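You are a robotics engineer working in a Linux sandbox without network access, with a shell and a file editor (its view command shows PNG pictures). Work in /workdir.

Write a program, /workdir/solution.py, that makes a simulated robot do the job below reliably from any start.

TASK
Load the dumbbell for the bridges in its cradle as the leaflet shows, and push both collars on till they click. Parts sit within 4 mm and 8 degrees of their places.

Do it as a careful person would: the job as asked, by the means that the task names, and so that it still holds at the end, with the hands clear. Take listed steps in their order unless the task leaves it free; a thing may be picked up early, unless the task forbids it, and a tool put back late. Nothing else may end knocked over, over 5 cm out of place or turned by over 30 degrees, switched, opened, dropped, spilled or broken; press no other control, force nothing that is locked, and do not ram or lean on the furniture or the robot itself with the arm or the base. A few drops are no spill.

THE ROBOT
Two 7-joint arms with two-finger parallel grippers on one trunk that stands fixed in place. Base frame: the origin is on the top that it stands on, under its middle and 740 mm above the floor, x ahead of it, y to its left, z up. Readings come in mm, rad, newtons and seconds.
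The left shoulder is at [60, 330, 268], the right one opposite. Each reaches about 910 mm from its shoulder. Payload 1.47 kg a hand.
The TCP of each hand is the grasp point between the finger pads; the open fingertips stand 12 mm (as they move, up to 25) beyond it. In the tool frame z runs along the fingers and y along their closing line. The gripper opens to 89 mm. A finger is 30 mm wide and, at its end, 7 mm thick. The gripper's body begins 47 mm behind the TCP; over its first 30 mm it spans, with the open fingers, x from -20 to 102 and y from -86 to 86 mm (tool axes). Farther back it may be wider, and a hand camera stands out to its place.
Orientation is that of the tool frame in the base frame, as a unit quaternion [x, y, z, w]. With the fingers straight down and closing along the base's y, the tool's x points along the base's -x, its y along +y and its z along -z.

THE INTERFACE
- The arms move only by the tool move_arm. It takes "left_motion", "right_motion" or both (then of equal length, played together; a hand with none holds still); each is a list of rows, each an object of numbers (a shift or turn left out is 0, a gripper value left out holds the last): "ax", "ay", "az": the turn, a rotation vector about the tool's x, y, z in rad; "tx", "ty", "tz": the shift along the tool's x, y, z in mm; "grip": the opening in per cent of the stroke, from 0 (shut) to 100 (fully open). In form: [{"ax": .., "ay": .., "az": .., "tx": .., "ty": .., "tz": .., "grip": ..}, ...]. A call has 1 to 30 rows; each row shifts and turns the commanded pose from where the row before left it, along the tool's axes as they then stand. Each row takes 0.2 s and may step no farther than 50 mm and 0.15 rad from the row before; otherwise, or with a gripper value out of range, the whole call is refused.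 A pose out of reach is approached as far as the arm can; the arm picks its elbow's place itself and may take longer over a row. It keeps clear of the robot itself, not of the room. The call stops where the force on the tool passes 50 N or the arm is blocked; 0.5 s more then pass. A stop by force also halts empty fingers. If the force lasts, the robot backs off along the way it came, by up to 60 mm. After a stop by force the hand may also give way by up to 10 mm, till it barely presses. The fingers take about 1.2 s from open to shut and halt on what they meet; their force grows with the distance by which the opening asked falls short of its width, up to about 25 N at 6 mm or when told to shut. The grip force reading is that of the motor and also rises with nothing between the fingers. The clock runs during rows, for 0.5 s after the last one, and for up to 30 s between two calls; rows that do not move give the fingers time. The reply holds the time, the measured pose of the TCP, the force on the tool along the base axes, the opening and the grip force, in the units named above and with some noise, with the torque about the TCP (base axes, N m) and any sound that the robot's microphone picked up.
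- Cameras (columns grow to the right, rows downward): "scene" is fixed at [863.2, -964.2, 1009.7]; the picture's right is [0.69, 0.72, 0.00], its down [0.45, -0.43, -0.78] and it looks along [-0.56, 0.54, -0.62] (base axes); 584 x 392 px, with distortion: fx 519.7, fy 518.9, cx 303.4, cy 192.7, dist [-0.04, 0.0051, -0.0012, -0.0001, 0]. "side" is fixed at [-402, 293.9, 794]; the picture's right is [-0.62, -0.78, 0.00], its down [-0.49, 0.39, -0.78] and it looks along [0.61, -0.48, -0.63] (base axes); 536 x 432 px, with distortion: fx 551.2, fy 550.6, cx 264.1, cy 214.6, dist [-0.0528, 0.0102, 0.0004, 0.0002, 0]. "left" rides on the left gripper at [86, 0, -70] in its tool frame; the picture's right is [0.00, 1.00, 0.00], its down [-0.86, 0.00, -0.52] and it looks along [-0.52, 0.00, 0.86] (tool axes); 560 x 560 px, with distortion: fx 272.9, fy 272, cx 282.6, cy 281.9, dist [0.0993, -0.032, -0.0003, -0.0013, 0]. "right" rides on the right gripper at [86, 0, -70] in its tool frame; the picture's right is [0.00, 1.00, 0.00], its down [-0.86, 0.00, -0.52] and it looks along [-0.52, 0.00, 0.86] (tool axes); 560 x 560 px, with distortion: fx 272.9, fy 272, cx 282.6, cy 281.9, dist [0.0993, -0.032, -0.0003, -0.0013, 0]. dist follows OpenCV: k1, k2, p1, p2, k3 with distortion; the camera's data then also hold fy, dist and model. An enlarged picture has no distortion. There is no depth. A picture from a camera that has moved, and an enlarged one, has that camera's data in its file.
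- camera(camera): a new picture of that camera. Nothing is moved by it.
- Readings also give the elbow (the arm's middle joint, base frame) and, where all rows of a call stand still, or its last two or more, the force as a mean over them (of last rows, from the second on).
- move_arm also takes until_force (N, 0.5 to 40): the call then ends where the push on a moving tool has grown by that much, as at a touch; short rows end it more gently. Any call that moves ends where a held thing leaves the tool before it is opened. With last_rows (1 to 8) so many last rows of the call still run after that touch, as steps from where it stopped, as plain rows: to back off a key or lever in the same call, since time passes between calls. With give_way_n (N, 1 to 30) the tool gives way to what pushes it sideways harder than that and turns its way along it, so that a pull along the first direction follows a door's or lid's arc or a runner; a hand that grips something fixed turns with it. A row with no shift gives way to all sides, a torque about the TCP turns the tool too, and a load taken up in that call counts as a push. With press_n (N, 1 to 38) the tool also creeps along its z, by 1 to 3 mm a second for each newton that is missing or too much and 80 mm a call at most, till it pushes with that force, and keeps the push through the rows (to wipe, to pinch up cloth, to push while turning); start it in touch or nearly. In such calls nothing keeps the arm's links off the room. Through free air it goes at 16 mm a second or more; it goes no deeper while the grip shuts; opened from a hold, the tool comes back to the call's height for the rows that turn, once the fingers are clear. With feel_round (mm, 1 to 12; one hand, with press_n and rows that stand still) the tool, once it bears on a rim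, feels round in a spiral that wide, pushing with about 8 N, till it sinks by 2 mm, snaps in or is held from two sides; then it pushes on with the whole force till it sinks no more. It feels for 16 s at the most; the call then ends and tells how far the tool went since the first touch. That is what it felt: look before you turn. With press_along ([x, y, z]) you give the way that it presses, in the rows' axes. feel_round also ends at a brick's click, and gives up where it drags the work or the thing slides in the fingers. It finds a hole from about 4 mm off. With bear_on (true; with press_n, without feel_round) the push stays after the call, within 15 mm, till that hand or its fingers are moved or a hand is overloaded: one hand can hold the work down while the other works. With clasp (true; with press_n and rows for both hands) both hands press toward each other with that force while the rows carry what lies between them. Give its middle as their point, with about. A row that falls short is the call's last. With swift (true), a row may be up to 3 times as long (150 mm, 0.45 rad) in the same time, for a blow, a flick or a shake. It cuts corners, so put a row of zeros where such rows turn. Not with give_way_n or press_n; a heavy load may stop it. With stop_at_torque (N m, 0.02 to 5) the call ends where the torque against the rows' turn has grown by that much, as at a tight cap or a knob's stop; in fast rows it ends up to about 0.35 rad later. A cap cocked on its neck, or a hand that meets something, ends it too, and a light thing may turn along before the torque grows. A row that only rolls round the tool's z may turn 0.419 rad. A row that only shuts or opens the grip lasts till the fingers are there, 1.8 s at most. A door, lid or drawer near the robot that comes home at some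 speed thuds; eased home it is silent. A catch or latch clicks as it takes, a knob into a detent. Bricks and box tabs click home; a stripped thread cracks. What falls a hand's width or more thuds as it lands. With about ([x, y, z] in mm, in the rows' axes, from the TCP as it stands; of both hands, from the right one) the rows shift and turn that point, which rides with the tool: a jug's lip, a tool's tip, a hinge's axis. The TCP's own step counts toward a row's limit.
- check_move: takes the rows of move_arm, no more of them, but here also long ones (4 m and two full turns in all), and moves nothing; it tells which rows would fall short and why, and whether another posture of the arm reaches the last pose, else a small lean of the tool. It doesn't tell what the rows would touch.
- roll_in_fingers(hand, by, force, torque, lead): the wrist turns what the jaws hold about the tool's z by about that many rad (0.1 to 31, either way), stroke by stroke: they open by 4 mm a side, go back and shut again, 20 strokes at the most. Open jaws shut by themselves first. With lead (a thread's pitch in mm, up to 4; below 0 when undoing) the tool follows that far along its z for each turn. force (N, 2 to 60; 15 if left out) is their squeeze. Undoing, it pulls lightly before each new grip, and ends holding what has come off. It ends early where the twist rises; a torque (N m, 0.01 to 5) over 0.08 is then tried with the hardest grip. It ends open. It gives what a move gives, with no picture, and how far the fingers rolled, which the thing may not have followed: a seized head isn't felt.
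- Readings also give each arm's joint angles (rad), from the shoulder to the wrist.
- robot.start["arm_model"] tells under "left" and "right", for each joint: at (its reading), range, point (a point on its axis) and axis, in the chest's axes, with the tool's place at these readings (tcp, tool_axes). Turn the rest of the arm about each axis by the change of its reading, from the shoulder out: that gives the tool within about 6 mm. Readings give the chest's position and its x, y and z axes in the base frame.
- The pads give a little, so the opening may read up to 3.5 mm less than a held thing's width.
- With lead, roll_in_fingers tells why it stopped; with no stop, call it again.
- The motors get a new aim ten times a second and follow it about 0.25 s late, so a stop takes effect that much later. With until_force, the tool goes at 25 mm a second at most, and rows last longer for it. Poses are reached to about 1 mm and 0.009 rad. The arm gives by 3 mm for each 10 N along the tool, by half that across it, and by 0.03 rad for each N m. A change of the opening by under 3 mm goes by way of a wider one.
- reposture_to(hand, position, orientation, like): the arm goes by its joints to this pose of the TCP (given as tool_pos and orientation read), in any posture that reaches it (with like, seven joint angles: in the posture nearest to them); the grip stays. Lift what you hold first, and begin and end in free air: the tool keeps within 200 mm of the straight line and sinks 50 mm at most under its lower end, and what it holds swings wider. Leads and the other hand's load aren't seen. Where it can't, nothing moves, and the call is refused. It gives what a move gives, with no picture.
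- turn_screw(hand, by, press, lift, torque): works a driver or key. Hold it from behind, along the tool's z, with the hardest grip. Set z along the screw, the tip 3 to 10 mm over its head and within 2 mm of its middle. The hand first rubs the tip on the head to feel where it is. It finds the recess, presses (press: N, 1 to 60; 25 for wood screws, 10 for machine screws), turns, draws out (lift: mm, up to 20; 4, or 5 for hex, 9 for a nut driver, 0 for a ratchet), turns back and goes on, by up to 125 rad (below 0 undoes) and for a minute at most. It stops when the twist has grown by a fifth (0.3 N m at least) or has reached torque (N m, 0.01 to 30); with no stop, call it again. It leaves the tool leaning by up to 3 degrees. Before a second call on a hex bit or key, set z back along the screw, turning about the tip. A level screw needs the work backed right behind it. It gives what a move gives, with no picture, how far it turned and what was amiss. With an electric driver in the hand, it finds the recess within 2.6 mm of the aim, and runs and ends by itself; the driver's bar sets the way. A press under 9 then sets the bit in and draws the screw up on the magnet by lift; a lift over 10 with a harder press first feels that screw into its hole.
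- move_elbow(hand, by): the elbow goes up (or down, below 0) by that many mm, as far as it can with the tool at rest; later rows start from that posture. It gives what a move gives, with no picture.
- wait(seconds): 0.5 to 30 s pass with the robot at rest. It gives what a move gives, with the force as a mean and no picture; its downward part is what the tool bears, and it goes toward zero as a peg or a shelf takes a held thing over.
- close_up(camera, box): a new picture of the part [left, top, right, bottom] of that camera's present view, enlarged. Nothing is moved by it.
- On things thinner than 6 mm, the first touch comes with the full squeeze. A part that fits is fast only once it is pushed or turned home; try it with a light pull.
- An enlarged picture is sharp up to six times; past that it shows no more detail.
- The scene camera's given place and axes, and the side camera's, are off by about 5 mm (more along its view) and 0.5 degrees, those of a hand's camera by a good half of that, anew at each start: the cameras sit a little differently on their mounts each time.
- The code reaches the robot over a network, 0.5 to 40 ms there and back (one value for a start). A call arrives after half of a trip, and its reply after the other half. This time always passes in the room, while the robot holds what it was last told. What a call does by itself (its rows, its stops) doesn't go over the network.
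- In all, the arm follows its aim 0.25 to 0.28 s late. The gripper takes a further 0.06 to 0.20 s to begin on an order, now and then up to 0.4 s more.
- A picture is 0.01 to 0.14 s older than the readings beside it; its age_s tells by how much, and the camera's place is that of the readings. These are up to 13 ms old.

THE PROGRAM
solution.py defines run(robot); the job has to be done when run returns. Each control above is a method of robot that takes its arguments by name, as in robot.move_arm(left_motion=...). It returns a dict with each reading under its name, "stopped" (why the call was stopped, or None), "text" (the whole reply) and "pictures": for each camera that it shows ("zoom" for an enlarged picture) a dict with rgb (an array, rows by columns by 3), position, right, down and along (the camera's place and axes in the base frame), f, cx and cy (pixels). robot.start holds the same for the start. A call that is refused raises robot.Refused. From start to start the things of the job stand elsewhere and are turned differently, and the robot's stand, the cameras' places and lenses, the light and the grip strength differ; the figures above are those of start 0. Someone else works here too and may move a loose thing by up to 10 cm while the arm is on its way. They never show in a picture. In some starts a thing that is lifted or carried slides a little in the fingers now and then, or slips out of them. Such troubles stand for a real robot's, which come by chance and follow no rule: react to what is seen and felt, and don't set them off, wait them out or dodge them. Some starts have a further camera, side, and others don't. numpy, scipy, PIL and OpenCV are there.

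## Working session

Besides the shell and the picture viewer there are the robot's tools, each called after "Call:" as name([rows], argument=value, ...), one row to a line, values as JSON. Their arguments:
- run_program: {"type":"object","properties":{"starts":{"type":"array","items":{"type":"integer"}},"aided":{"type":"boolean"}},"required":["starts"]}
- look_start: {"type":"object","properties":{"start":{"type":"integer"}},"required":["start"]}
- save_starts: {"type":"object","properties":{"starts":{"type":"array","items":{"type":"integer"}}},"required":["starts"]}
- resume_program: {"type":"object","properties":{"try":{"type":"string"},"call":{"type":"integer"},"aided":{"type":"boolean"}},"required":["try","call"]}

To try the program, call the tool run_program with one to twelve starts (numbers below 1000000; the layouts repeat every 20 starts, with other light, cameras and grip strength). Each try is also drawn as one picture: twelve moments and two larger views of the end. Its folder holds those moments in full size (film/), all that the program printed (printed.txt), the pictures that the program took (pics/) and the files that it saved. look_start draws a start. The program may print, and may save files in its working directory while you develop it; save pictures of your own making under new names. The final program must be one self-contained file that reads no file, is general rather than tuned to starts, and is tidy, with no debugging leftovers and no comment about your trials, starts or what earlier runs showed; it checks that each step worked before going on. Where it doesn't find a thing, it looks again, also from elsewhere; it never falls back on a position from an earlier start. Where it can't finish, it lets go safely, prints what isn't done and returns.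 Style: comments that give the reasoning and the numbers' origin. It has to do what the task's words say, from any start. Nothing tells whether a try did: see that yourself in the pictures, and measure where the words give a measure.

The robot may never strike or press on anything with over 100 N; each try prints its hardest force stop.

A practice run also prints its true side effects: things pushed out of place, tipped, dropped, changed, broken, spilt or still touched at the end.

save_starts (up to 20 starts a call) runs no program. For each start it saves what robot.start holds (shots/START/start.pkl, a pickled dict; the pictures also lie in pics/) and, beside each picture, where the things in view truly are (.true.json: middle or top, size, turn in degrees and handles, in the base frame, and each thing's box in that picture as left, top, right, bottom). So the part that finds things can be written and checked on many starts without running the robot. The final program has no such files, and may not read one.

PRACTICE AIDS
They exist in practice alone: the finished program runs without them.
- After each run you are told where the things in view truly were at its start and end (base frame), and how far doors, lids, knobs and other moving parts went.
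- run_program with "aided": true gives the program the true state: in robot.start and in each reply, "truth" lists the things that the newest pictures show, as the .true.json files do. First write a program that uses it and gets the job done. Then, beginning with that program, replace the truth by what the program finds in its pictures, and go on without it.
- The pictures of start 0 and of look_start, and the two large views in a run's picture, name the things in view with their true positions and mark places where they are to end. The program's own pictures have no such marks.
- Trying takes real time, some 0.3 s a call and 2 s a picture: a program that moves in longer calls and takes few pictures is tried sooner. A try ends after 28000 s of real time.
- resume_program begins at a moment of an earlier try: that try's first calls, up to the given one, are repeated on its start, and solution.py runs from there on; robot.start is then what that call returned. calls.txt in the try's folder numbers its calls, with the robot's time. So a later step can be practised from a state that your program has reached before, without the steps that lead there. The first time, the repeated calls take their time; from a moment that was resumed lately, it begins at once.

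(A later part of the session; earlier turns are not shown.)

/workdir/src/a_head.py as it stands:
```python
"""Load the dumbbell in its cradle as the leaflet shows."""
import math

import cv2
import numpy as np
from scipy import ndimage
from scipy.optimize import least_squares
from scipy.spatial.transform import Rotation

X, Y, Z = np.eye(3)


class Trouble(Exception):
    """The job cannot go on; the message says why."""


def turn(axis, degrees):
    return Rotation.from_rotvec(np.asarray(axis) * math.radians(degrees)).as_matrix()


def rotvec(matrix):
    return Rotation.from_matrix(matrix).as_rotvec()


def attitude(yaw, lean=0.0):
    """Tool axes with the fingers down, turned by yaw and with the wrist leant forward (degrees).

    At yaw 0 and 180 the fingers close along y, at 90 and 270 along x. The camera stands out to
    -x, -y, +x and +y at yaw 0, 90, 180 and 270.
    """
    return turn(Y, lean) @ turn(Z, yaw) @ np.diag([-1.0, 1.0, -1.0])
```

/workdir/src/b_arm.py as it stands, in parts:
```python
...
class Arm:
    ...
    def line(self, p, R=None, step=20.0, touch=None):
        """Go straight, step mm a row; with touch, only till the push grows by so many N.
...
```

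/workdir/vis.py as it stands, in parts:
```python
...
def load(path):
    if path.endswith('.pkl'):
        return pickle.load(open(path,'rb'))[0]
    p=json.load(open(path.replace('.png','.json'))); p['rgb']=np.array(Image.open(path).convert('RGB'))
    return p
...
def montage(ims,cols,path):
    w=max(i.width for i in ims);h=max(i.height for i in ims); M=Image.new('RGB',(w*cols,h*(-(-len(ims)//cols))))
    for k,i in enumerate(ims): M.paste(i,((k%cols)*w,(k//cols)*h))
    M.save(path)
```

View /workdir/tmp/a.png

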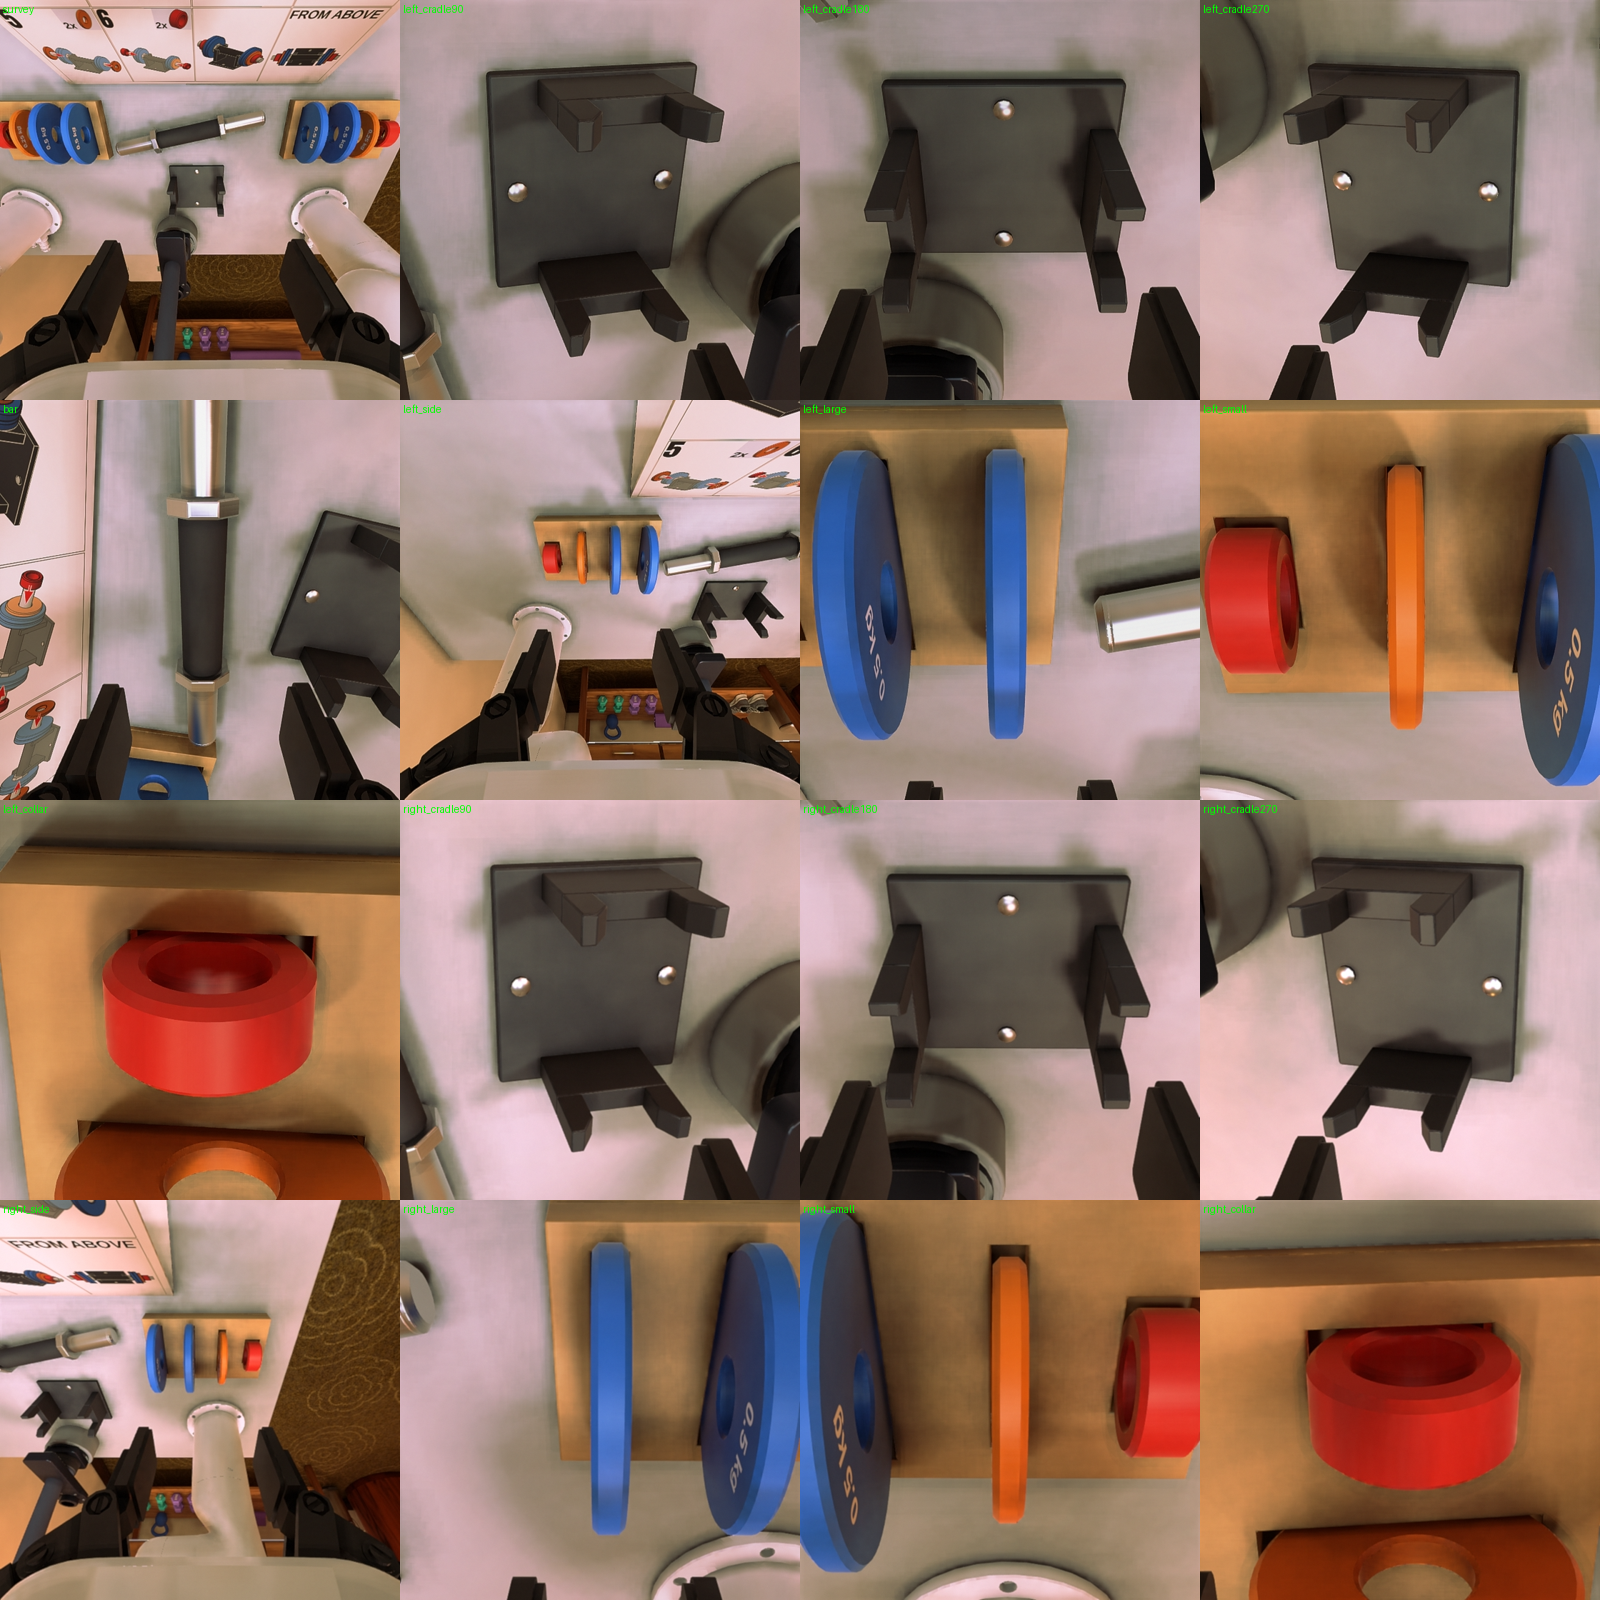

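```bash
cd /workdir; cat > v2.py <<'E'
from vis import *
import sys
ims=[]
for s in (0,2,3,4,11,12,16,17,33,54):
    d=pickle.load(open('runs/013_start%s/views.pkl'%s,'rb'))
    p=d['survey'][0]
    im=Image.fromarray(p['rgb'][:400]).resize((420,300)); ImageDraw.Draw(im).text((3,3),str(s),fill=(0,255,0)); ims.append(im)
print({k:v for k,v in p.items() if k!='rgb'}, d['survey'][1:])
montage(ims,4,'tmp/a.png')
for s in range(20):
    st=pickle.load(open('shots/%d/start.pkl'%s,'rb')); print(s,st['left_tool_pos'],st['right_tool_pos'],st['left_orientation'],st['right_orientation'],list(st['pictures']))
E
python v2.py
```

```text
{'position': array([326.5, -60.3, 400.8]), 'right': array([-0., -1.,  0.]), 'down': array([-0.86,  0.  ,  0.51]), 'along': array([-0.51,  0.  , -0.86]), 'f': 289.6, 'cx': 281.4, 'cy': 281.5, 'age_s': 0.021} (array([240.1, -60. , 330.3]), array([[ 1., -0.,  0.],
       [-0., -1., -0.],
       [ 0., -0., -1.]]))
0 [390.7, -26.9, 369.8] [186.1, -710.1, 278.0] [0.0, 1.0, 0.0, 0.0] [0.0, 1.0, 0.0, 0.0] ['scene', 'right', 'left', 'side']
1 [319.3, -25.1, 377.4] [389.9, -508.7, 284.5] [0.0, 1.0, 0.001, 0.001] [0.001, 1.0, 0.0, 0.0] ['scene', 'right', 'left', 'side']
2 [388.5, -49.8, 314.3] [308.3, -439.4, 300.5] [0.0, 1.0, 0.0, 0.0] [0.0, 1.0, 0.0, 0.0] ['scene', 'right', 'left', 'side']
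3 [385.4, -68.6, 338.8] [67.9, -730.3, 364.1] [0.0, 1.0, 0.0, 0.0] [0.0, 1.0, 0.0, 0.0] ['scene', 'right', 'left', 'side']
4 [503.9, -23.4, 296.0] [414.4, -411.6, 337.1] [0.0, 1.0, 0.0, 0.0] [0.0, 1.0, 0.0, 0.0] ['scene', 'right', 'left', 'side']
5 [389.9, -35.3, 301.1] [432.9, -482.6, 274.0] [0.0, 1.0, 0.0, 0.0] [0.0, 1.0, 0.0, 0.0] ['scene', 'right', 'left', 'side']
6 [387.0, -59.2, 303.8] [406.3, -428.7, 361.4] [0.0, 1.0, 0.0, 0.0] [0.0, 1.0, 0.0, 0.0] ['scene', 'right', 'left', 'side']
7 [317.5, -43.3, 377.7] [389.1, -405.3, 339.7] [0.0, 1.0, 0.0, 0.0] [0.0, 1.0, 0.0, 0.0] ['scene', 'right', 'left', 'side']
8 [318.7, 33.5, 376.8] [436.3, -465.6, 292.0] [0.0, 1.0, 0.0, 0.0] [0.0, 1.0, 0.0, 0.0] ['scene', 'right', 'left', 'side']
9 [389.7, -38.3, 307.0] [412.3, -515.6, 350.6] [0.0, 1.0, 0.0, 0.0] [0.0, 1.0, 0.0, 0.0] ['scene', 'right', 'left', 'side']
10 [319.3, -26.6, 377.4] [433.3, -504.6, 358.5] [0.0, 1.0, 0.0, 0.0] [0.0, 1.0, 0.0, 0.0] ['scene', 'right', 'left', 'side']
11 [317.9, 39.8, 377.5] [415.0, -421.7, 321.3] [0.0, 1.0, 0.0, 0.0] [0.0, 1.0, 0.0, 0.0] ['scene', 'right', 'left', 'side']
12 [510.8, -0.4, 316.1] [394.8, -504.7, 271.0] [0.0, 1.0, 0.0, 0.0] [0.0, 1.0, 0.0, 0.0] ['scene', 'right', 'left', 'side']
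13 [385.1, -71.5, 308.7] [369.8, -404.6, 337.3] [0.0, 1.0, 0.0, 0.0] [0.0, 1.0, 0.0, 0.0] ['scene', 'right', 'left', 'side']
14 [462.5, 16.3, 281.0] [443.5, -468.7, 271.0] [0.0, 1.0, 0.0, 0.0] [0.0, 1.0, 0.0, 0.001] ['scene', 'right', 'left', 'side']
15 [462.6, -13.3, 345.3] [347.2, -426.1, 335.1] [0.0, 1.0, 0.0, 0.0] [0.001, 1.0, 0.0, 0.0] ['scene', 'right', 'left', 'side']
16 [389.9, -34.1, 321.3] [374.9, -537.9, 336.9] [0.0, 1.0, 0.0, 0.0] [0.0, 1.0, 0.0, 0.0] ['scene', 'right', 'left', 'side']
17 [390.9, -23.8, 269.9] [185.9, -709.9, 377.5] [0.0, 1.0, 0.0, 0.0] [0.0, 1.0, 0.0, 0.0] ['scene', 'right', 'left', 'side']
18 [318.3, -36.6, 366.6] [433.8, -471.6, 293.0] [0.0, 1.0, 0.0, 0.0] [0.0, 1.0, 0.0, 0.0] ['scene', 'right', 'left', 'side']
19 [385.8, -67.6, 305.7] [435.0, -470.4, 271.1] [0.0, 1.0, 0.0, 0.0] [0.0, 1.0, 0.0, 0.0] ['scene', 'right', 'left', 'side']
```

View /workdir/tmp/a.png

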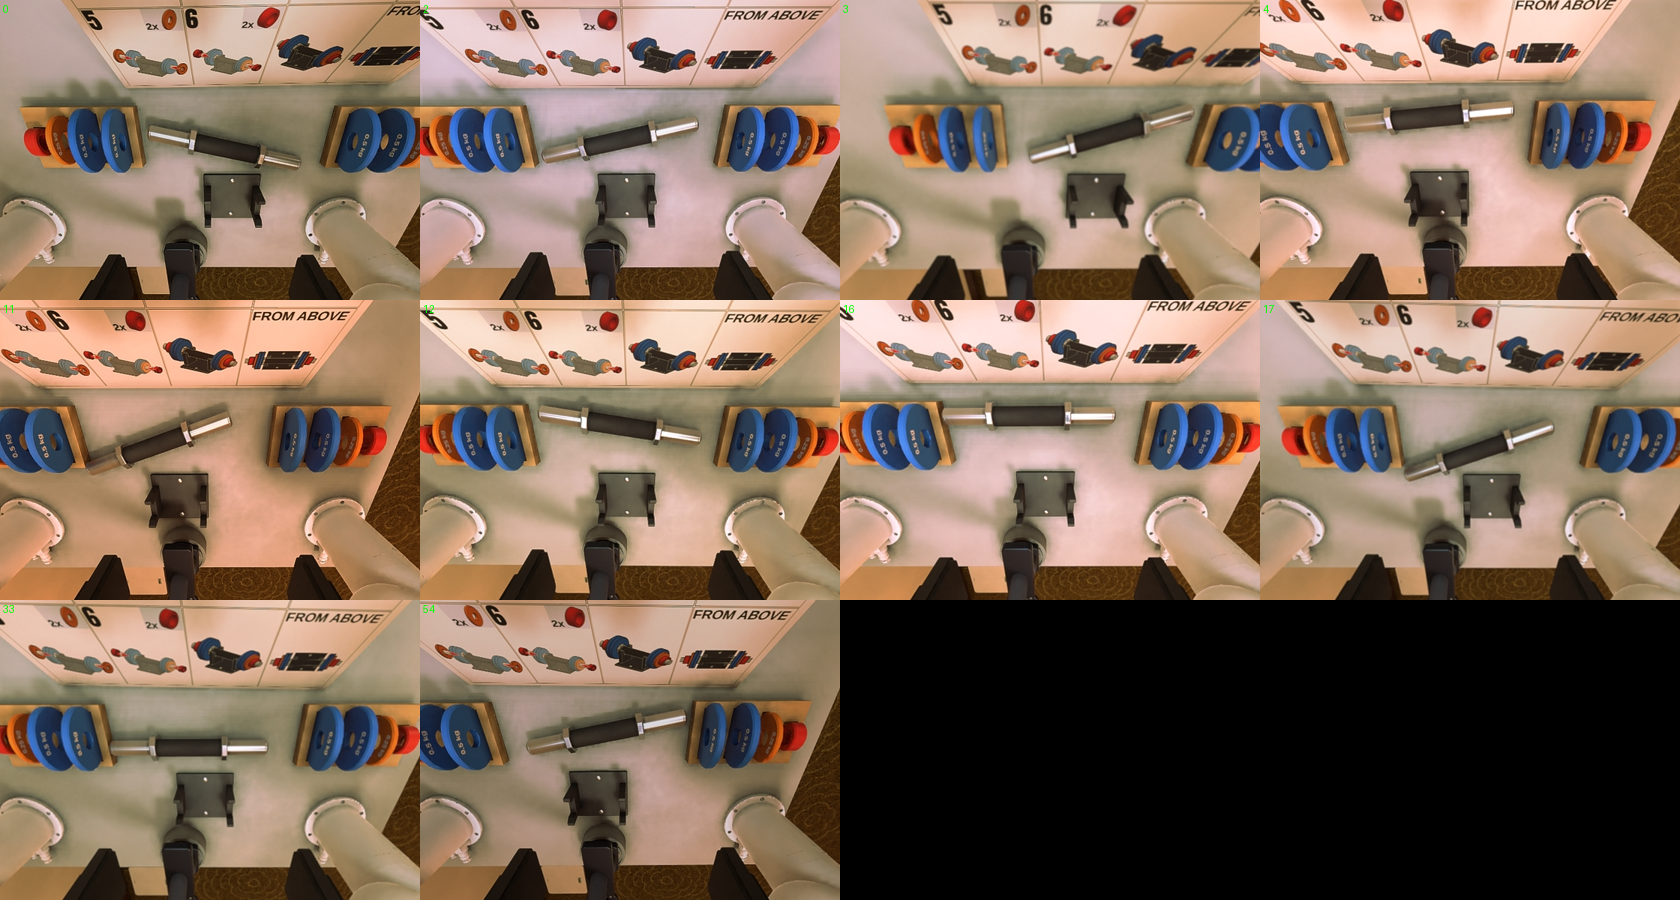

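```bash
cd /workdir; cat > src/c_vision.py <<'E'


# ------------------------------------------------------------------------- shapes and pictures
# A shape is a list of convex lumps, each given by its corners in the thing's own frame, in mm.
# The sizes were measured in close pictures.

def prism(corners, y0, y1):
    return np.array([[x, y, z] for x, z in corners for y in (y0, y1)], float)


def slab(half_x, y0, y1, z0, z1):
    return prism([(-half_x, z0), (half_x, z0), (half_x, z1), (-half_x, z1)], y0, y1)


def circle(radius, n=72):
    angles = np.arange(n) * 2 * math.pi / n
    return radius * np.c_[np.cos(angles), np.sin(angles)]


def disc(radius, half, bevel):
    return np.r_[prism(circle(radius), bevel - half, half - bevel),
                 prism(circle(radius - bevel), -half, half)]


CRADLE = [slab(49.7, -55.2, 55.2, 0, 7.5)]
for _y in ((41.5, 52.7), (-52.7, -41.5)):  # two uprights, each with two horns beside its notch
    CRADLE += [slab(27.8, *_y, 7.5, 46.4)]
    CRADLE += [prism([(s * 15.9, 46.4), (s * 27.8, 46.4), (s * 27.8, 74.6), (s * 22.3, 74.6),
                      (s * 15.9, 64.6)], *_y) for s in (1, -1)]
HANDLE = [prism(circle(15.0), -55, 55)]


def darkness(rgb):
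    return -np.log(rgb.mean(axis=-1) + 20)


def blueness(rgb):
    return np.log((rgb[..., 2] + 4) / (rgb[..., 0] + 4))


def redness(rgb):
    return np.log((rgb[..., 0] + 4) / (rgb[..., 1] + 4))


class View:
    """An enlarged picture (so without distortion), and where its camera truly stands.

    mount is the camera's error on its mount, in its own axes: a shift in mm, a turn in mrad.
    """

    def __init__(self, picture, mount):
        self.rgb = cv2.GaussianBlur(picture["rgb"].astype(np.float32), (0, 0), 0.8)
        self.f, self.centre = picture["f"], np.array([picture["cx"], picture["cy"]])
        self.given_eye = np.array(picture["position"], float)
        self.given_axes = Rotation.from_matrix([picture[k] for k in ("right", "down", "along")]).as_matrix()
        self.remount(mount)

    def remount(self, mount):
        self.mount = mount
        self.eye = self.given_eye + mount[:3] @ self.given_axes
        self.axes = Rotation.from_rotvec(-mount[3:] / 1000).as_matrix() @ self.given_axes

    def pixels(self, points):
        local = (points - self.eye) @ self.axes.T
        return self.centre + self.f * local[..., :2] / np.maximum(local[..., 2:], 1.0)

    def at_height(self, pixel, z):
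        ray = np.r_[(np.asarray(pixel) - self.centre) / self.f, 1] @ self.axes
        return self.eye + ray * (z - self.eye[2]) / min(ray[2], -1e-6)

    def scale(self, point):
        """Pixels to a mm at that point."""
        return self.f / ((point - self.eye) @ self.axes[2])

    @staticmethod
    def sample(image, pixels):
        return ndimage.map_coordinates(image, [pixels[..., 1], pixels[..., 0]], order=1, cval=np.nan)

    def outline(self, shape, p, R):
        """Points on a shape's silhouette, 2 mm apart (its own frame), and their outward normals."""
        step = 2 * self.scale(p)
        corners = [self.pixels(p + lump @ R.T).astype(np.float32) for lump in shape]
        rings = [cv2.convexHull(c, returnPoints=False)[:, 0] for c in corners]
        points, normals = [], []
        for k, (lump, c, ring) in enumerate(zip(shape, corners, rings)):
            ring = np.r_[ring, ring[0]]
            sides = np.diff(c[ring], axis=0)
            ends = np.r_[0, np.cumsum(np.linalg.norm(sides, axis=1))]
            for s in np.arange(step / 2, ends[-1], step):
                i = np.searchsorted(ends, s) - 1
                part = (s - ends[i]) / (ends[i + 1] - ends[i])
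                normal = np.array([sides[i, 1], -sides[i, 0]]) / (ends[i + 1] - ends[i])
                beyond = tuple(map(float, c[ring[i]] + part * sides[i] + step * normal))
                if all(cv2.pointPolygonTest(corners[m][rings[m]], beyond, False) < 0
                       for m in range(len(shape)) if m != k):
                    points.append(lump[ring[i]] * (1 - part) + lump[ring[i + 1]] * part)
                    normals.append(normal)
        return np.array(points), np.array(normals)

    def edges(self, shade, pixels, normals, reach):
        """Where the shade falls most steeply along each normal, and by how much it falls there."""
        steps = np.arange(-reach - 3, reach + 3.01, 0.5)
        profile = self.sample(shade, pixels[:, None] + normals[:, None] * steps[:, None])
        fall = np.nan_to_num(-ndimage.gaussian_filter1d(profile, 2.5, axis=1, order=1))[:, 6:-6]
        best, rows = fall.argmax(axis=1), np.arange(len(pixels))
        drop = np.nan_to_num(profile[rows, best] - profile[rows, best + 12])
        return pixels + normals * steps[best + 6][:, None], drop


def fit(views, shape, shade, p, R, doubt, reaches, mount_doubt=np.zeros(6)):
    """Move a shape till its silhouette lies on the edges in the views.

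    doubt is how far the first guess may be off: a shift (mm) and a turn (degrees) in the base's
    axes; 0 holds a value fixed. mount_doubt frees the camera's mount too. reaches are the mm
    searched for an edge, round by round. Returns the pose and the share of the outline that fits.
    """
    shades = [shade(view.rgb) for view in views]
    doubt, mount = np.r_[doubt, mount_doubt], views[0].mount
    free = doubt > 0

    def placed(x):
        change = np.zeros(12)
        change[free] = x * doubt[free]
        if free[6:].any():
            for view in views:
                view.remount(mount + change[6:])
        return p + change[:3], Rotation.from_rotvec(np.radians(change[3:6])).as_matrix() @ R

    def gaps(x, found):
        at, axes = placed(x)
        return np.concatenate([((view.pixels(at + points @ axes.T) - edge) * normals).sum(axis=1)
                               / view.scale(p) for view, points, normals, edge in found])

    x = np.zeros(free.sum())
    for reach in reaches:
        at, axes = placed(x)
        found, count = [], 0
        for view, image in zip(views, shades):
            points, normals = view.outline(shape, at, axes)
            edge, drop = view.edges(image, view.pixels(at + points @ axes.T), normals,
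                                    max(2, round(reach * view.scale(p))))
            clear = drop > 0.12  # grain and soft shadows stay under this
            found.append((view, points[clear], normals[clear], edge[clear]))
            count += len(points)
        x = least_squares(lambda x: np.r_[gaps(x, found), 0.3 * x], x, loss="cauchy",
                          f_scale=max(0.25, reach / 6)).x
    near = max(0.7, 1.0 / views[0].scale(p))  # 0.7 mm, or a pixel in a far picture
    return *placed(x), (np.abs(gaps(x, found)) < near).sum() / max(count, 1)


def search(view, shape, places, yaws):
    """The place and yaw at which a dark shape stands out best from the pale table."""
    shade, best = darkness(view.rgb), (-np.inf, None, None)
    cells = np.floor(places[:, :2] / 60)  # the silhouette changes little within such a cell
    for cell in np.unique(cells, axis=0):
        some = places[(cells == cell).all(axis=1)]
        for yaw in yaws:
            R = turn(Z, yaw)
            points, normals = view.outline(shape, some.mean(axis=0), R)
            pixels = view.pixels(some[:, None] + points[::2] @ R.T)
            across = 4 * view.scale(some[0]) * normals[::2]
            inside, outside = view.sample(shade, pixels - across), view.sample(shade, pixels + across)
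            core = view.sample(shade, view.pixels(some))
            contrast = np.nan_to_num(np.minimum(inside, core[:, None]) - outside)
            scores = np.clip(contrast, -0.5, 0.5).mean(axis=1)
            if scores.max() > best[0]:
                best = scores.max(), some[scores.argmax()], R
    return best[1:]


def grid(middle, half_x, half_y):
    xs, ys = np.meshgrid(np.arange(-half_x, half_x + 1, 4), np.arange(-half_y, half_y + 1, 4))
    return middle + np.c_[xs.ravel(), ys.ravel(), np.zeros(xs.size)]
E
cat > tv1.py <<'E'
exec(open('src/a_head.py').read()+open('src/c_vision.py').read())
import pickle,time,sys
from PIL import Image, ImageDraw
from vis import montage
np.set_printoptions(precision=2, suppress=True, linewidth=200)
def draw(view,shape,p,R,size=None):
    im=Image.fromarray(view.rgb.astype(np.uint8)); d=ImageDraw.Draw(im); pts,n=view.outline(shape,p,R)
    for (u,v),nn in zip(view.pixels(p+pts@R.T),n): d.ellipse([u-1,v-1,u+1,v+1],fill=(0,255,0))
    return im.resize((size,size)) if size else im
def yaw(R): return math.degrees(math.atan2(R[1,0],R[0,0]))
if __name__=='__main__':
  ims=[];M={}
  for s in (0,2,3,4,11,12,16,17,33,54):
    d=pickle.load(open('runs/013_start%s/views.pkl'%s,'rb')); t0=time.time()
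    v=View(d['survey'][0],np.zeros(6))
    p,R=search(v,CRADLE,grid(np.array([170,-60,0.]),100,240),[0])
    p1,R1,sh=fit([v],CRADLE,darkness,p,R,[8,8,0,0,0,4],[6,3,2])
    print(s,d['y0'],p,p1,round(yaw(R1),1),round(sh,2),'t',round(time.time()-t0,1))
    for h in('left','right'):
        t0=time.time()
        vs=[View(d['%s_cradle%d'%(h,y)][0],np.zeros(6)) for y in(90,180,270)]
        p2,R2,sh=fit(vs,CRADLE,darkness,p1,R1,[6,6,0,0,0,2],[9,6,4,2,1.5,1.5],[3,3,3,6,6,6])
        print('    ',h,p2,round(yaw(R2),2),round(sh,2),vs[0].mount,'t',round(time.time()-t0,1)); M[s,h]=vs[0].mount,p2,R2
    ims.append(draw(vs[0],CRADLE,p2,R2,400))
  pickle.dump(M,open('tmp/mounts.pkl','wb'))
  print(d['survey'][0]['right'].tolist())
E
python tv1.py
```

```text
0 -100 [ 122. -100.    0.] [121.57 -99.5    0.  ] -0.0 0.96 t 0.5
     left [124.47 -99.86   0.  ] -0.29 0.93 [ 0.69 -4.66 -4.32 -6.44 -3.9   3.4 ] t 0.3
     right [ 124.68 -100.42    0.  ] -0.07 0.92 [-1.35 -1.25  2.51 -5.41 -1.44  2.5 ] t 0.3
2 -50 [126. -52.   0.] [124.16 -49.62   0.  ] 0.4 0.92 t 0.5
     left [125.52 -49.44   0.  ] 0.02 0.95 [-2.27 -2.57 -2.37 -4.62  3.94  6.75] t 0.3
     right [125.22 -49.8    0.  ] -0.11 0.95 [-2.26 -1.63 -2.89 -7.99 -0.56  1.15] t 0.3
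3 -150 [ 122. -144.    0.] [ 121.96 -145.91    0.  ] -0.2 0.88 t 0.5
     left [ 124.88 -149.68    0.  ] -0.14 0.95 [ 1.17 -2.22  2.99  1.07  5.43  4.15] t 0.3
     right [ 124.59 -150.18    0.  ] -0.19 0.95 [ 2.36 -1.82  4.8  -7.06  1.43 -2.18] t 0.3
4 0 [126.   0.   0.] [126.79  -0.07   0.  ] -0.0 0.91 t 0.6
     left [124.88  -0.56   0.  ] 0.15 0.93 [ -0.55  -3.01   5.28 -11.36   1.67  -2.64] t 0.4
     right [125.24  -0.87   0.  ] -0.27 0.9 [ 0.23 -2.34 -0.23 -9.2  -1.11  0.11] t 0.4
11 0 [122.   4.   0.] [121.25   2.71   0.  ] -0.2 0.93 t 0.7
     left [124.8   -0.13   0.  ] -0.18 0.91 [ 1.54 -4.51 -2.52 -4.71  2.41  1.07] t 0.4
     right [124.59  -0.19   0.  ] -0.45 0.92 [ 0.1  -1.24 -0.69 -9.53  2.33 -0.05] t 0.3
12 -50 [126. -52.   0.] [124.4  -50.28   0.  ] -0.6 0.81 t 0.9
     left [125.02 -49.83   0.  ] -0.25 0.93 [-0.08 -3.06 -6.85 -7.89 -3.02 -0.01] t 0.5
     right [125.14 -49.4    0.  ] -0.13 0.94 [-1.71 -2.77  1.76 -5.05 -0.52  6.64] t 0.4
16 -50 [126. -48.   0.] [126.57 -48.84   0.  ] -0.4 0.89 t 0.6
     left [124.8  -49.42   0.  ] -0.55 0.94 [  1.49  -4.95   4.3  -14.01  -5.33   7.46] t 0.3
     right [125.09 -50.17   0.  ] -0.23 0.94 [-1.54  1.27  0.53 -8.19  4.04  2.63] t 0.3
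17 -100 [122. -96.   0.] [121.21 -97.86   0.  ] -0.3 0.92 t 0.9
     left [124.8  -99.65   0.  ] -0.2 0.94 [-0.05 -3.8  -2.47 -3.1   1.19 -0.96] t 0.4
     right [ 124.89 -100.43    0.  ] 0.55 0.93 [ 0.31 -2.38  6.8  -9.67 12.29 -5.51] t 0.4
33 -50 [126. -48.   0.] [124.37 -46.38   0.  ] 0.0 0.91 t 0.7
     left [124.55 -49.79   0.  ] 0.27 0.95 [ 2.82 -0.46 -1.17 -2.42  1.36 -5.21] t 0.5
     right [124.15 -49.83   0.  ] 0.46 0.94 [-1.8  -0.52  3.71 -5.56  8.84  1.72] t 0.5
54 0 [130.   4.   0.] [129.44   3.46   0.  ] 0.3 0.91 t 0.9
     left [125.26  -0.01   0.  ] -0.09 0.92 [  2.1   -1.54   0.92 -13.85   2.94   5.72] t 0.5
     right [124.71   0.22   0.  ] -0.08 0.93 [ 0.81 -3.69  1.52 -7.36  0.25 -0.06] t 0.4
[-0.0032, -1.0, 0.0001]
```

```bash
cd /workdir; cat > tv2.py <<'E'
exec(open('tv1.py').read().split("if __name__")[0])
def cr(t):
    bx,by,bz,yi,yo,ux,fz,nx,cz,tx,tz,b0=t
    C=[slab(bx,-by,by,b0,bz)]
    for y in((yi,yo),(-yo,-yi)):
        C+=[slab(ux,*y,bz,fz)]+[prism([(s*nx,fz),(s*ux,fz),(s*ux,tz),(s*tx,tz),(s*nx,cz)],*y) for s in(1,-1)]
    return C
import fitdev
M=pickle.load(open('tmp/mounts.pkl','rb'))
t=np.array([49.7,55.2,7.5,41.5,52.7,27.8,46.4,15.9,64.6,22.3,74.6,0.])
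sets=[]
for s in (0,2,3,4,11,12,16,17,33,54):
    d=pickle.load(open('runs/013_start%s/views.pkl'%s,'rb'))
    for h in('left','right'):
        sets.append([[View(d['%s_cradle%d'%(h,y)][0],M[s,h][0]) for y in(90,180,270)],np.array([125.,d['y0'],0])])
# basis: points are linear in the dims -> express each outline point through finite differences
def lin(view,t,p):
    C=cr(t); pts,n=view.outline(C,p,np.eye(3))
    # find lump edge for each pt
    J=np.zeros((len(pts),3,len(t))); dC=[cr(t+np.eye(len(t))[k]) for k in range(len(t))]
    E=[(k,i,j) for k,l in enumerate(C) for i in range(len(l)) for j in range(i)]
    A=np.array([C[k][i] for k,i,j in E]);B=np.array([C[k][j] for k,i,j in E])
    dA=np.array([[dC[m][k][i]-C[k][i] for m in range(len(t))] for k,i,j in E]);dB=np.array([[dC[m][k][j]-C[k][j] for m in range(len(t))] for k,i,j in E])
    u=((pts[:,None]-A)*(B-A)).sum(2)/((B-A)**2).sum(1); dist=np.linalg.norm(A+np.clip(u,0,1)[...,None]*(B-A)-pts[:,None],axis=2); e=dist.argmin(1); u=u[np.arange(len(pts)),e]
    J=(dA[e]*(1-u)[:,None,None]+dB[e]*u[:,None,None]).transpose(0,2,1)
    return pts,n,J
from scipy.sparse import lil_matrix
for it in range(3):
    obs=[]
    for vs,p in sets:
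        o=[]
        for v in vs:
            pts,n,J=lin(v,t,p); e,dr=v.edges(darkness(v.rgb),v.pixels(p+pts),n,5); ok=dr>.12; o.append((v,pts[ok],n[ok],J[ok],e[ok]))
        obs.append(o)
    def res(x):
        out=[]
        for k,(o,(vs,p)) in enumerate(zip(obs,sets)):
            m=x[12+6*k:18+6*k]
            for v,pts,n,J,e in o:
                v.remount(m); out.append(((v.pixels(p+pts+J@x[:12])-e)*n).sum(1)/v.scale(p))
        return np.concatenate(out)
    sig=np.r_[np.full(11,2.),.01,[1.7,1.7,1.7,3,3,3]*20]
    x=np.r_[np.zeros(12),np.concatenate([vs[0].mount for vs,p in sets])]
    for k in range(4):
        r=res(x); w=1/np.sqrt(1+(r/.25)**2)/.25/3
        Jm=np.array([(res(x+np.eye(len(x))[i]*.01)-r)/.01 for i in range(len(x))]).T
        x=x+np.linalg.lstsq(np.r_[Jm*w[:,None],np.diag(1/sig)],-np.r_[r*w,x/sig],rcond=None)[0]
    r=res(x); t=t+x[:12]; mm=x[12:].reshape(-1,6); print(t,np.median(abs(r)),mm.mean(0),mm.std(0))
pickle.dump(mm,open('tmp/mm.pkl','wb'))
v,pts,n,J,e=obs[2][0]
ims=[]
for o in obs[2:4]:
  for v,pts,n,J,e in o:
    p=sets[2][1]; r=((v.pixels(p+pts+J@x[:12])-e)*n).sum(1)
    im=Image.fromarray(v.rgb.astype(np.uint8)); d=ImageDraw.Draw(im)
    for q,nn,rr in zip(e,n,r): d.line([*q,*(q-nn*rr*15)],fill=(0,255,0) if rr<0 else (255,0,0))
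    ims.append(im)
montage(ims,3,'tmp/a.png')
E
python tv2.py
```

```text
[49.42 55.34  7.34 41.28 52.51 27.55 46.39 16.12 65.17 22.02 74.55  0.  ] 0.21949798705492415 [ 0.15 -0.88  1.35 -0.77  1.55 -0.12] [1.48 1.48 3.42 2.32 2.74 2.83]
[49.37 55.35  7.36 41.27 52.5  27.53 46.37 16.15 65.23 22.02 74.5   0.01] 0.20363217746039203 [ 0.13 -0.92  1.47 -0.82  1.63 -0.26] [1.5  1.51 3.42 2.38 2.71 2.78]
[49.37 55.36  7.33 41.26 52.5  27.53 46.33 16.16 65.28 22.01 74.47  0.01] 0.18851528049698524 [ 0.11 -0.94  1.53 -0.85  1.69 -0.28] [1.51 1.5  3.41 2.31 2.73 2.8 ]
```

View /workdir/tmp/a.png

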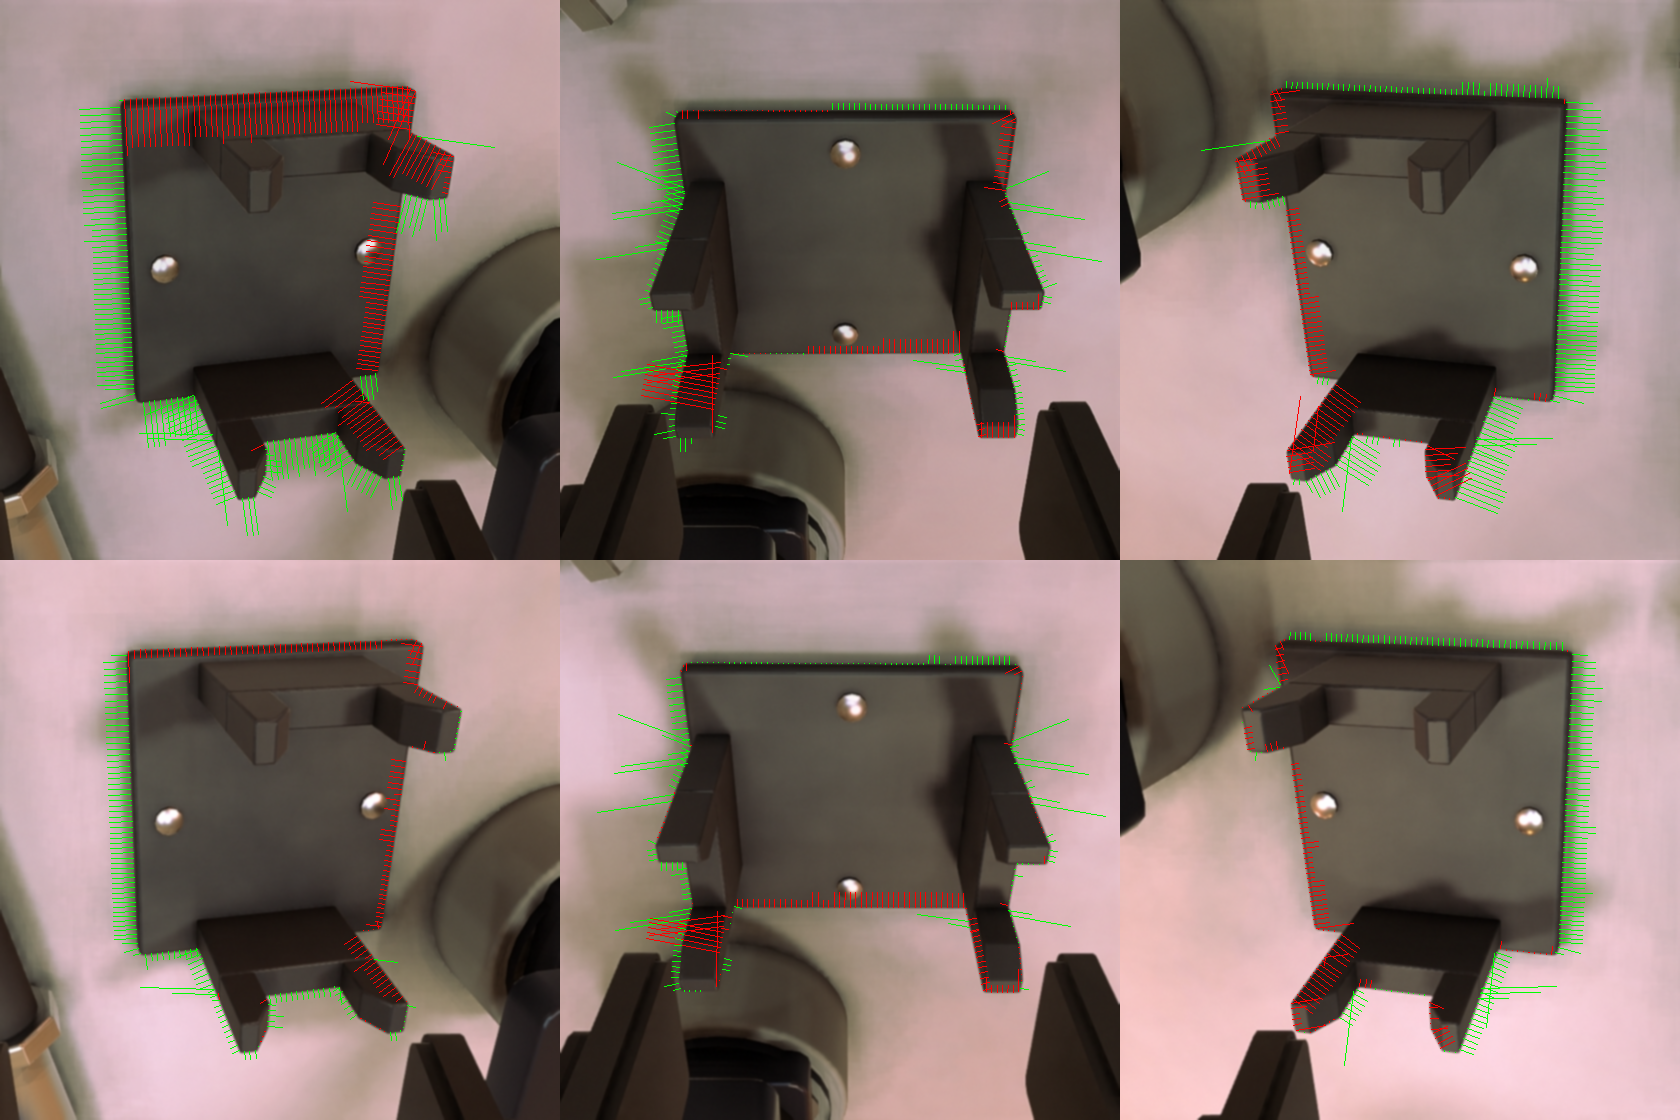

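```bash
cd /workdir; python - <<'E'
s=open('tv2.py').read()
s=s.replace("m=x[12+6*k:18+6*k]","m=x[12+6*k:18+6*k]; c=x[132+4*(k//2):136+4*(k//2)]; Rc=turn(Z,c[3])")
s=s.replace("v.pixels(p+pts+J@x[:12])-e)*n).sum(1)/v.scale","v.pixels(p+c[:3]+(pts+J@x[:12])@Rc.T)-e)*n).sum(1)/v.scale")
s=s.replace("[1.7,1.7,1.7,3,3,3]*20]","[1.7,1.7,1.7,3,3,3]*20,[1,1,.5,.3]*10]").replace("for vs,p in sets])]","for vs,p in sets]),np.zeros(40)]")
s=s.replace("mm=x[12:].reshape(-1,6)","mm=x[12:132].reshape(-1,6)")
s=s.replace("pickle.dump(mm","print(x[132:].reshape(-1,4)); print(mm); c=x[136:140];Rc=turn(Z,c[3]); pickle.dump(mm").replace("r=((v.pixels(p+pts+J@x[:12])-e)","r=((v.pixels(p+c[:3]+(pts+J@x[:12])@Rc.T)-e)")
open('tv2.py','w').write(s)
E
python tv2.py
```

```text
[49.97 55.9   6.24 41.61 52.92 27.73 45.92 16.21 64.89 22.19 74.3   0.  ] 0.14684011462881952 [ 0.17 -0.78  0.09 -0.24  1.42  0.55] [1.49 1.46 3.33 2.54 2.49 2.75]
[50.   55.95  6.08 41.61 52.93 27.73 45.8  16.22 64.75 22.18 74.21  0.  ] 0.1453000624977538 [ 0.16 -0.78  0.14 -0.12  1.48  0.58] [1.51 1.46 3.35 2.52 2.4  2.8 ]
[50.   55.94  6.09 41.61 52.93 27.73 45.81 16.22 64.75 22.17 74.21  0.  ] 0.14717265014491562 [ 0.14 -0.8   0.14 -0.16  1.55  0.61] [1.52 1.45 3.36 2.49 2.4  2.75]
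[[-0.56 -0.17  0.56  0.05]
 [ 0.04  0.27 -0.33  0.06]
 [-0.48  0.05  0.29 -0.12]
 [-0.26 -0.64 -0.18 -0.11]
 [-0.58 -0.19 -0.16 -0.29]
 [-0.2   0.29 -0.07 -0.01]
 [-0.2   0.02  0.4  -0.12]
 [-0.44  0.05 -0.08 -0.07]
 [-0.83  0.34  0.05  0.14]
 [-0.2   0.03  0.    0.03]]
[[ 0.53 -2.9  -5.12  0.25 -2.18 -2.26]
 [-2.08  0.4   1.74  0.46  0.93  2.49]
 [-1.39 -1.36 -2.44  1.47  1.14  3.48]
 [-2.63 -0.39 -2.94 -1.29  0.79  0.21]
 [ 1.79 -1.11  2.33  5.77  3.58  2.07]
 [ 1.92 -0.42  4.08 -0.93  2.77 -0.51]
 [-0.15 -1.44  4.95 -3.56  0.09 -0.39]
 [-0.52 -0.21 -0.62  0.42  1.44 -0.03]
 [ 1.87 -2.81 -2.82  2.87  1.16  1.76]
 [-0.05  0.27 -0.94 -2.31  3.08 -1.52]
 [-0.98 -1.48 -6.98 -0.77  0.37 -1.57]
 [-1.3  -1.42  1.35  1.27 -1.38  2.83]
 [ 1.48 -2.44  3.46 -3.86 -3.29 -1.61]
 [-1.83  2.94 -0.18 -1.74  4.96  2.54]
 [ 0.52 -2.59 -2.76  2.86 -0.16 -4.53]
 [ 1.29 -0.75  6.35 -2.18  6.66  5.3 ]
 [ 2.77  0.78 -1.6   3.15  1.12 -2.74]
 [-0.92  0.48  3.4  -0.49  4.42  4.87]
 [ 1.79  0.82  0.48 -4.07  4.2   4.37]
 [ 0.73 -2.29  1.07 -0.51  1.37 -2.56]]
```

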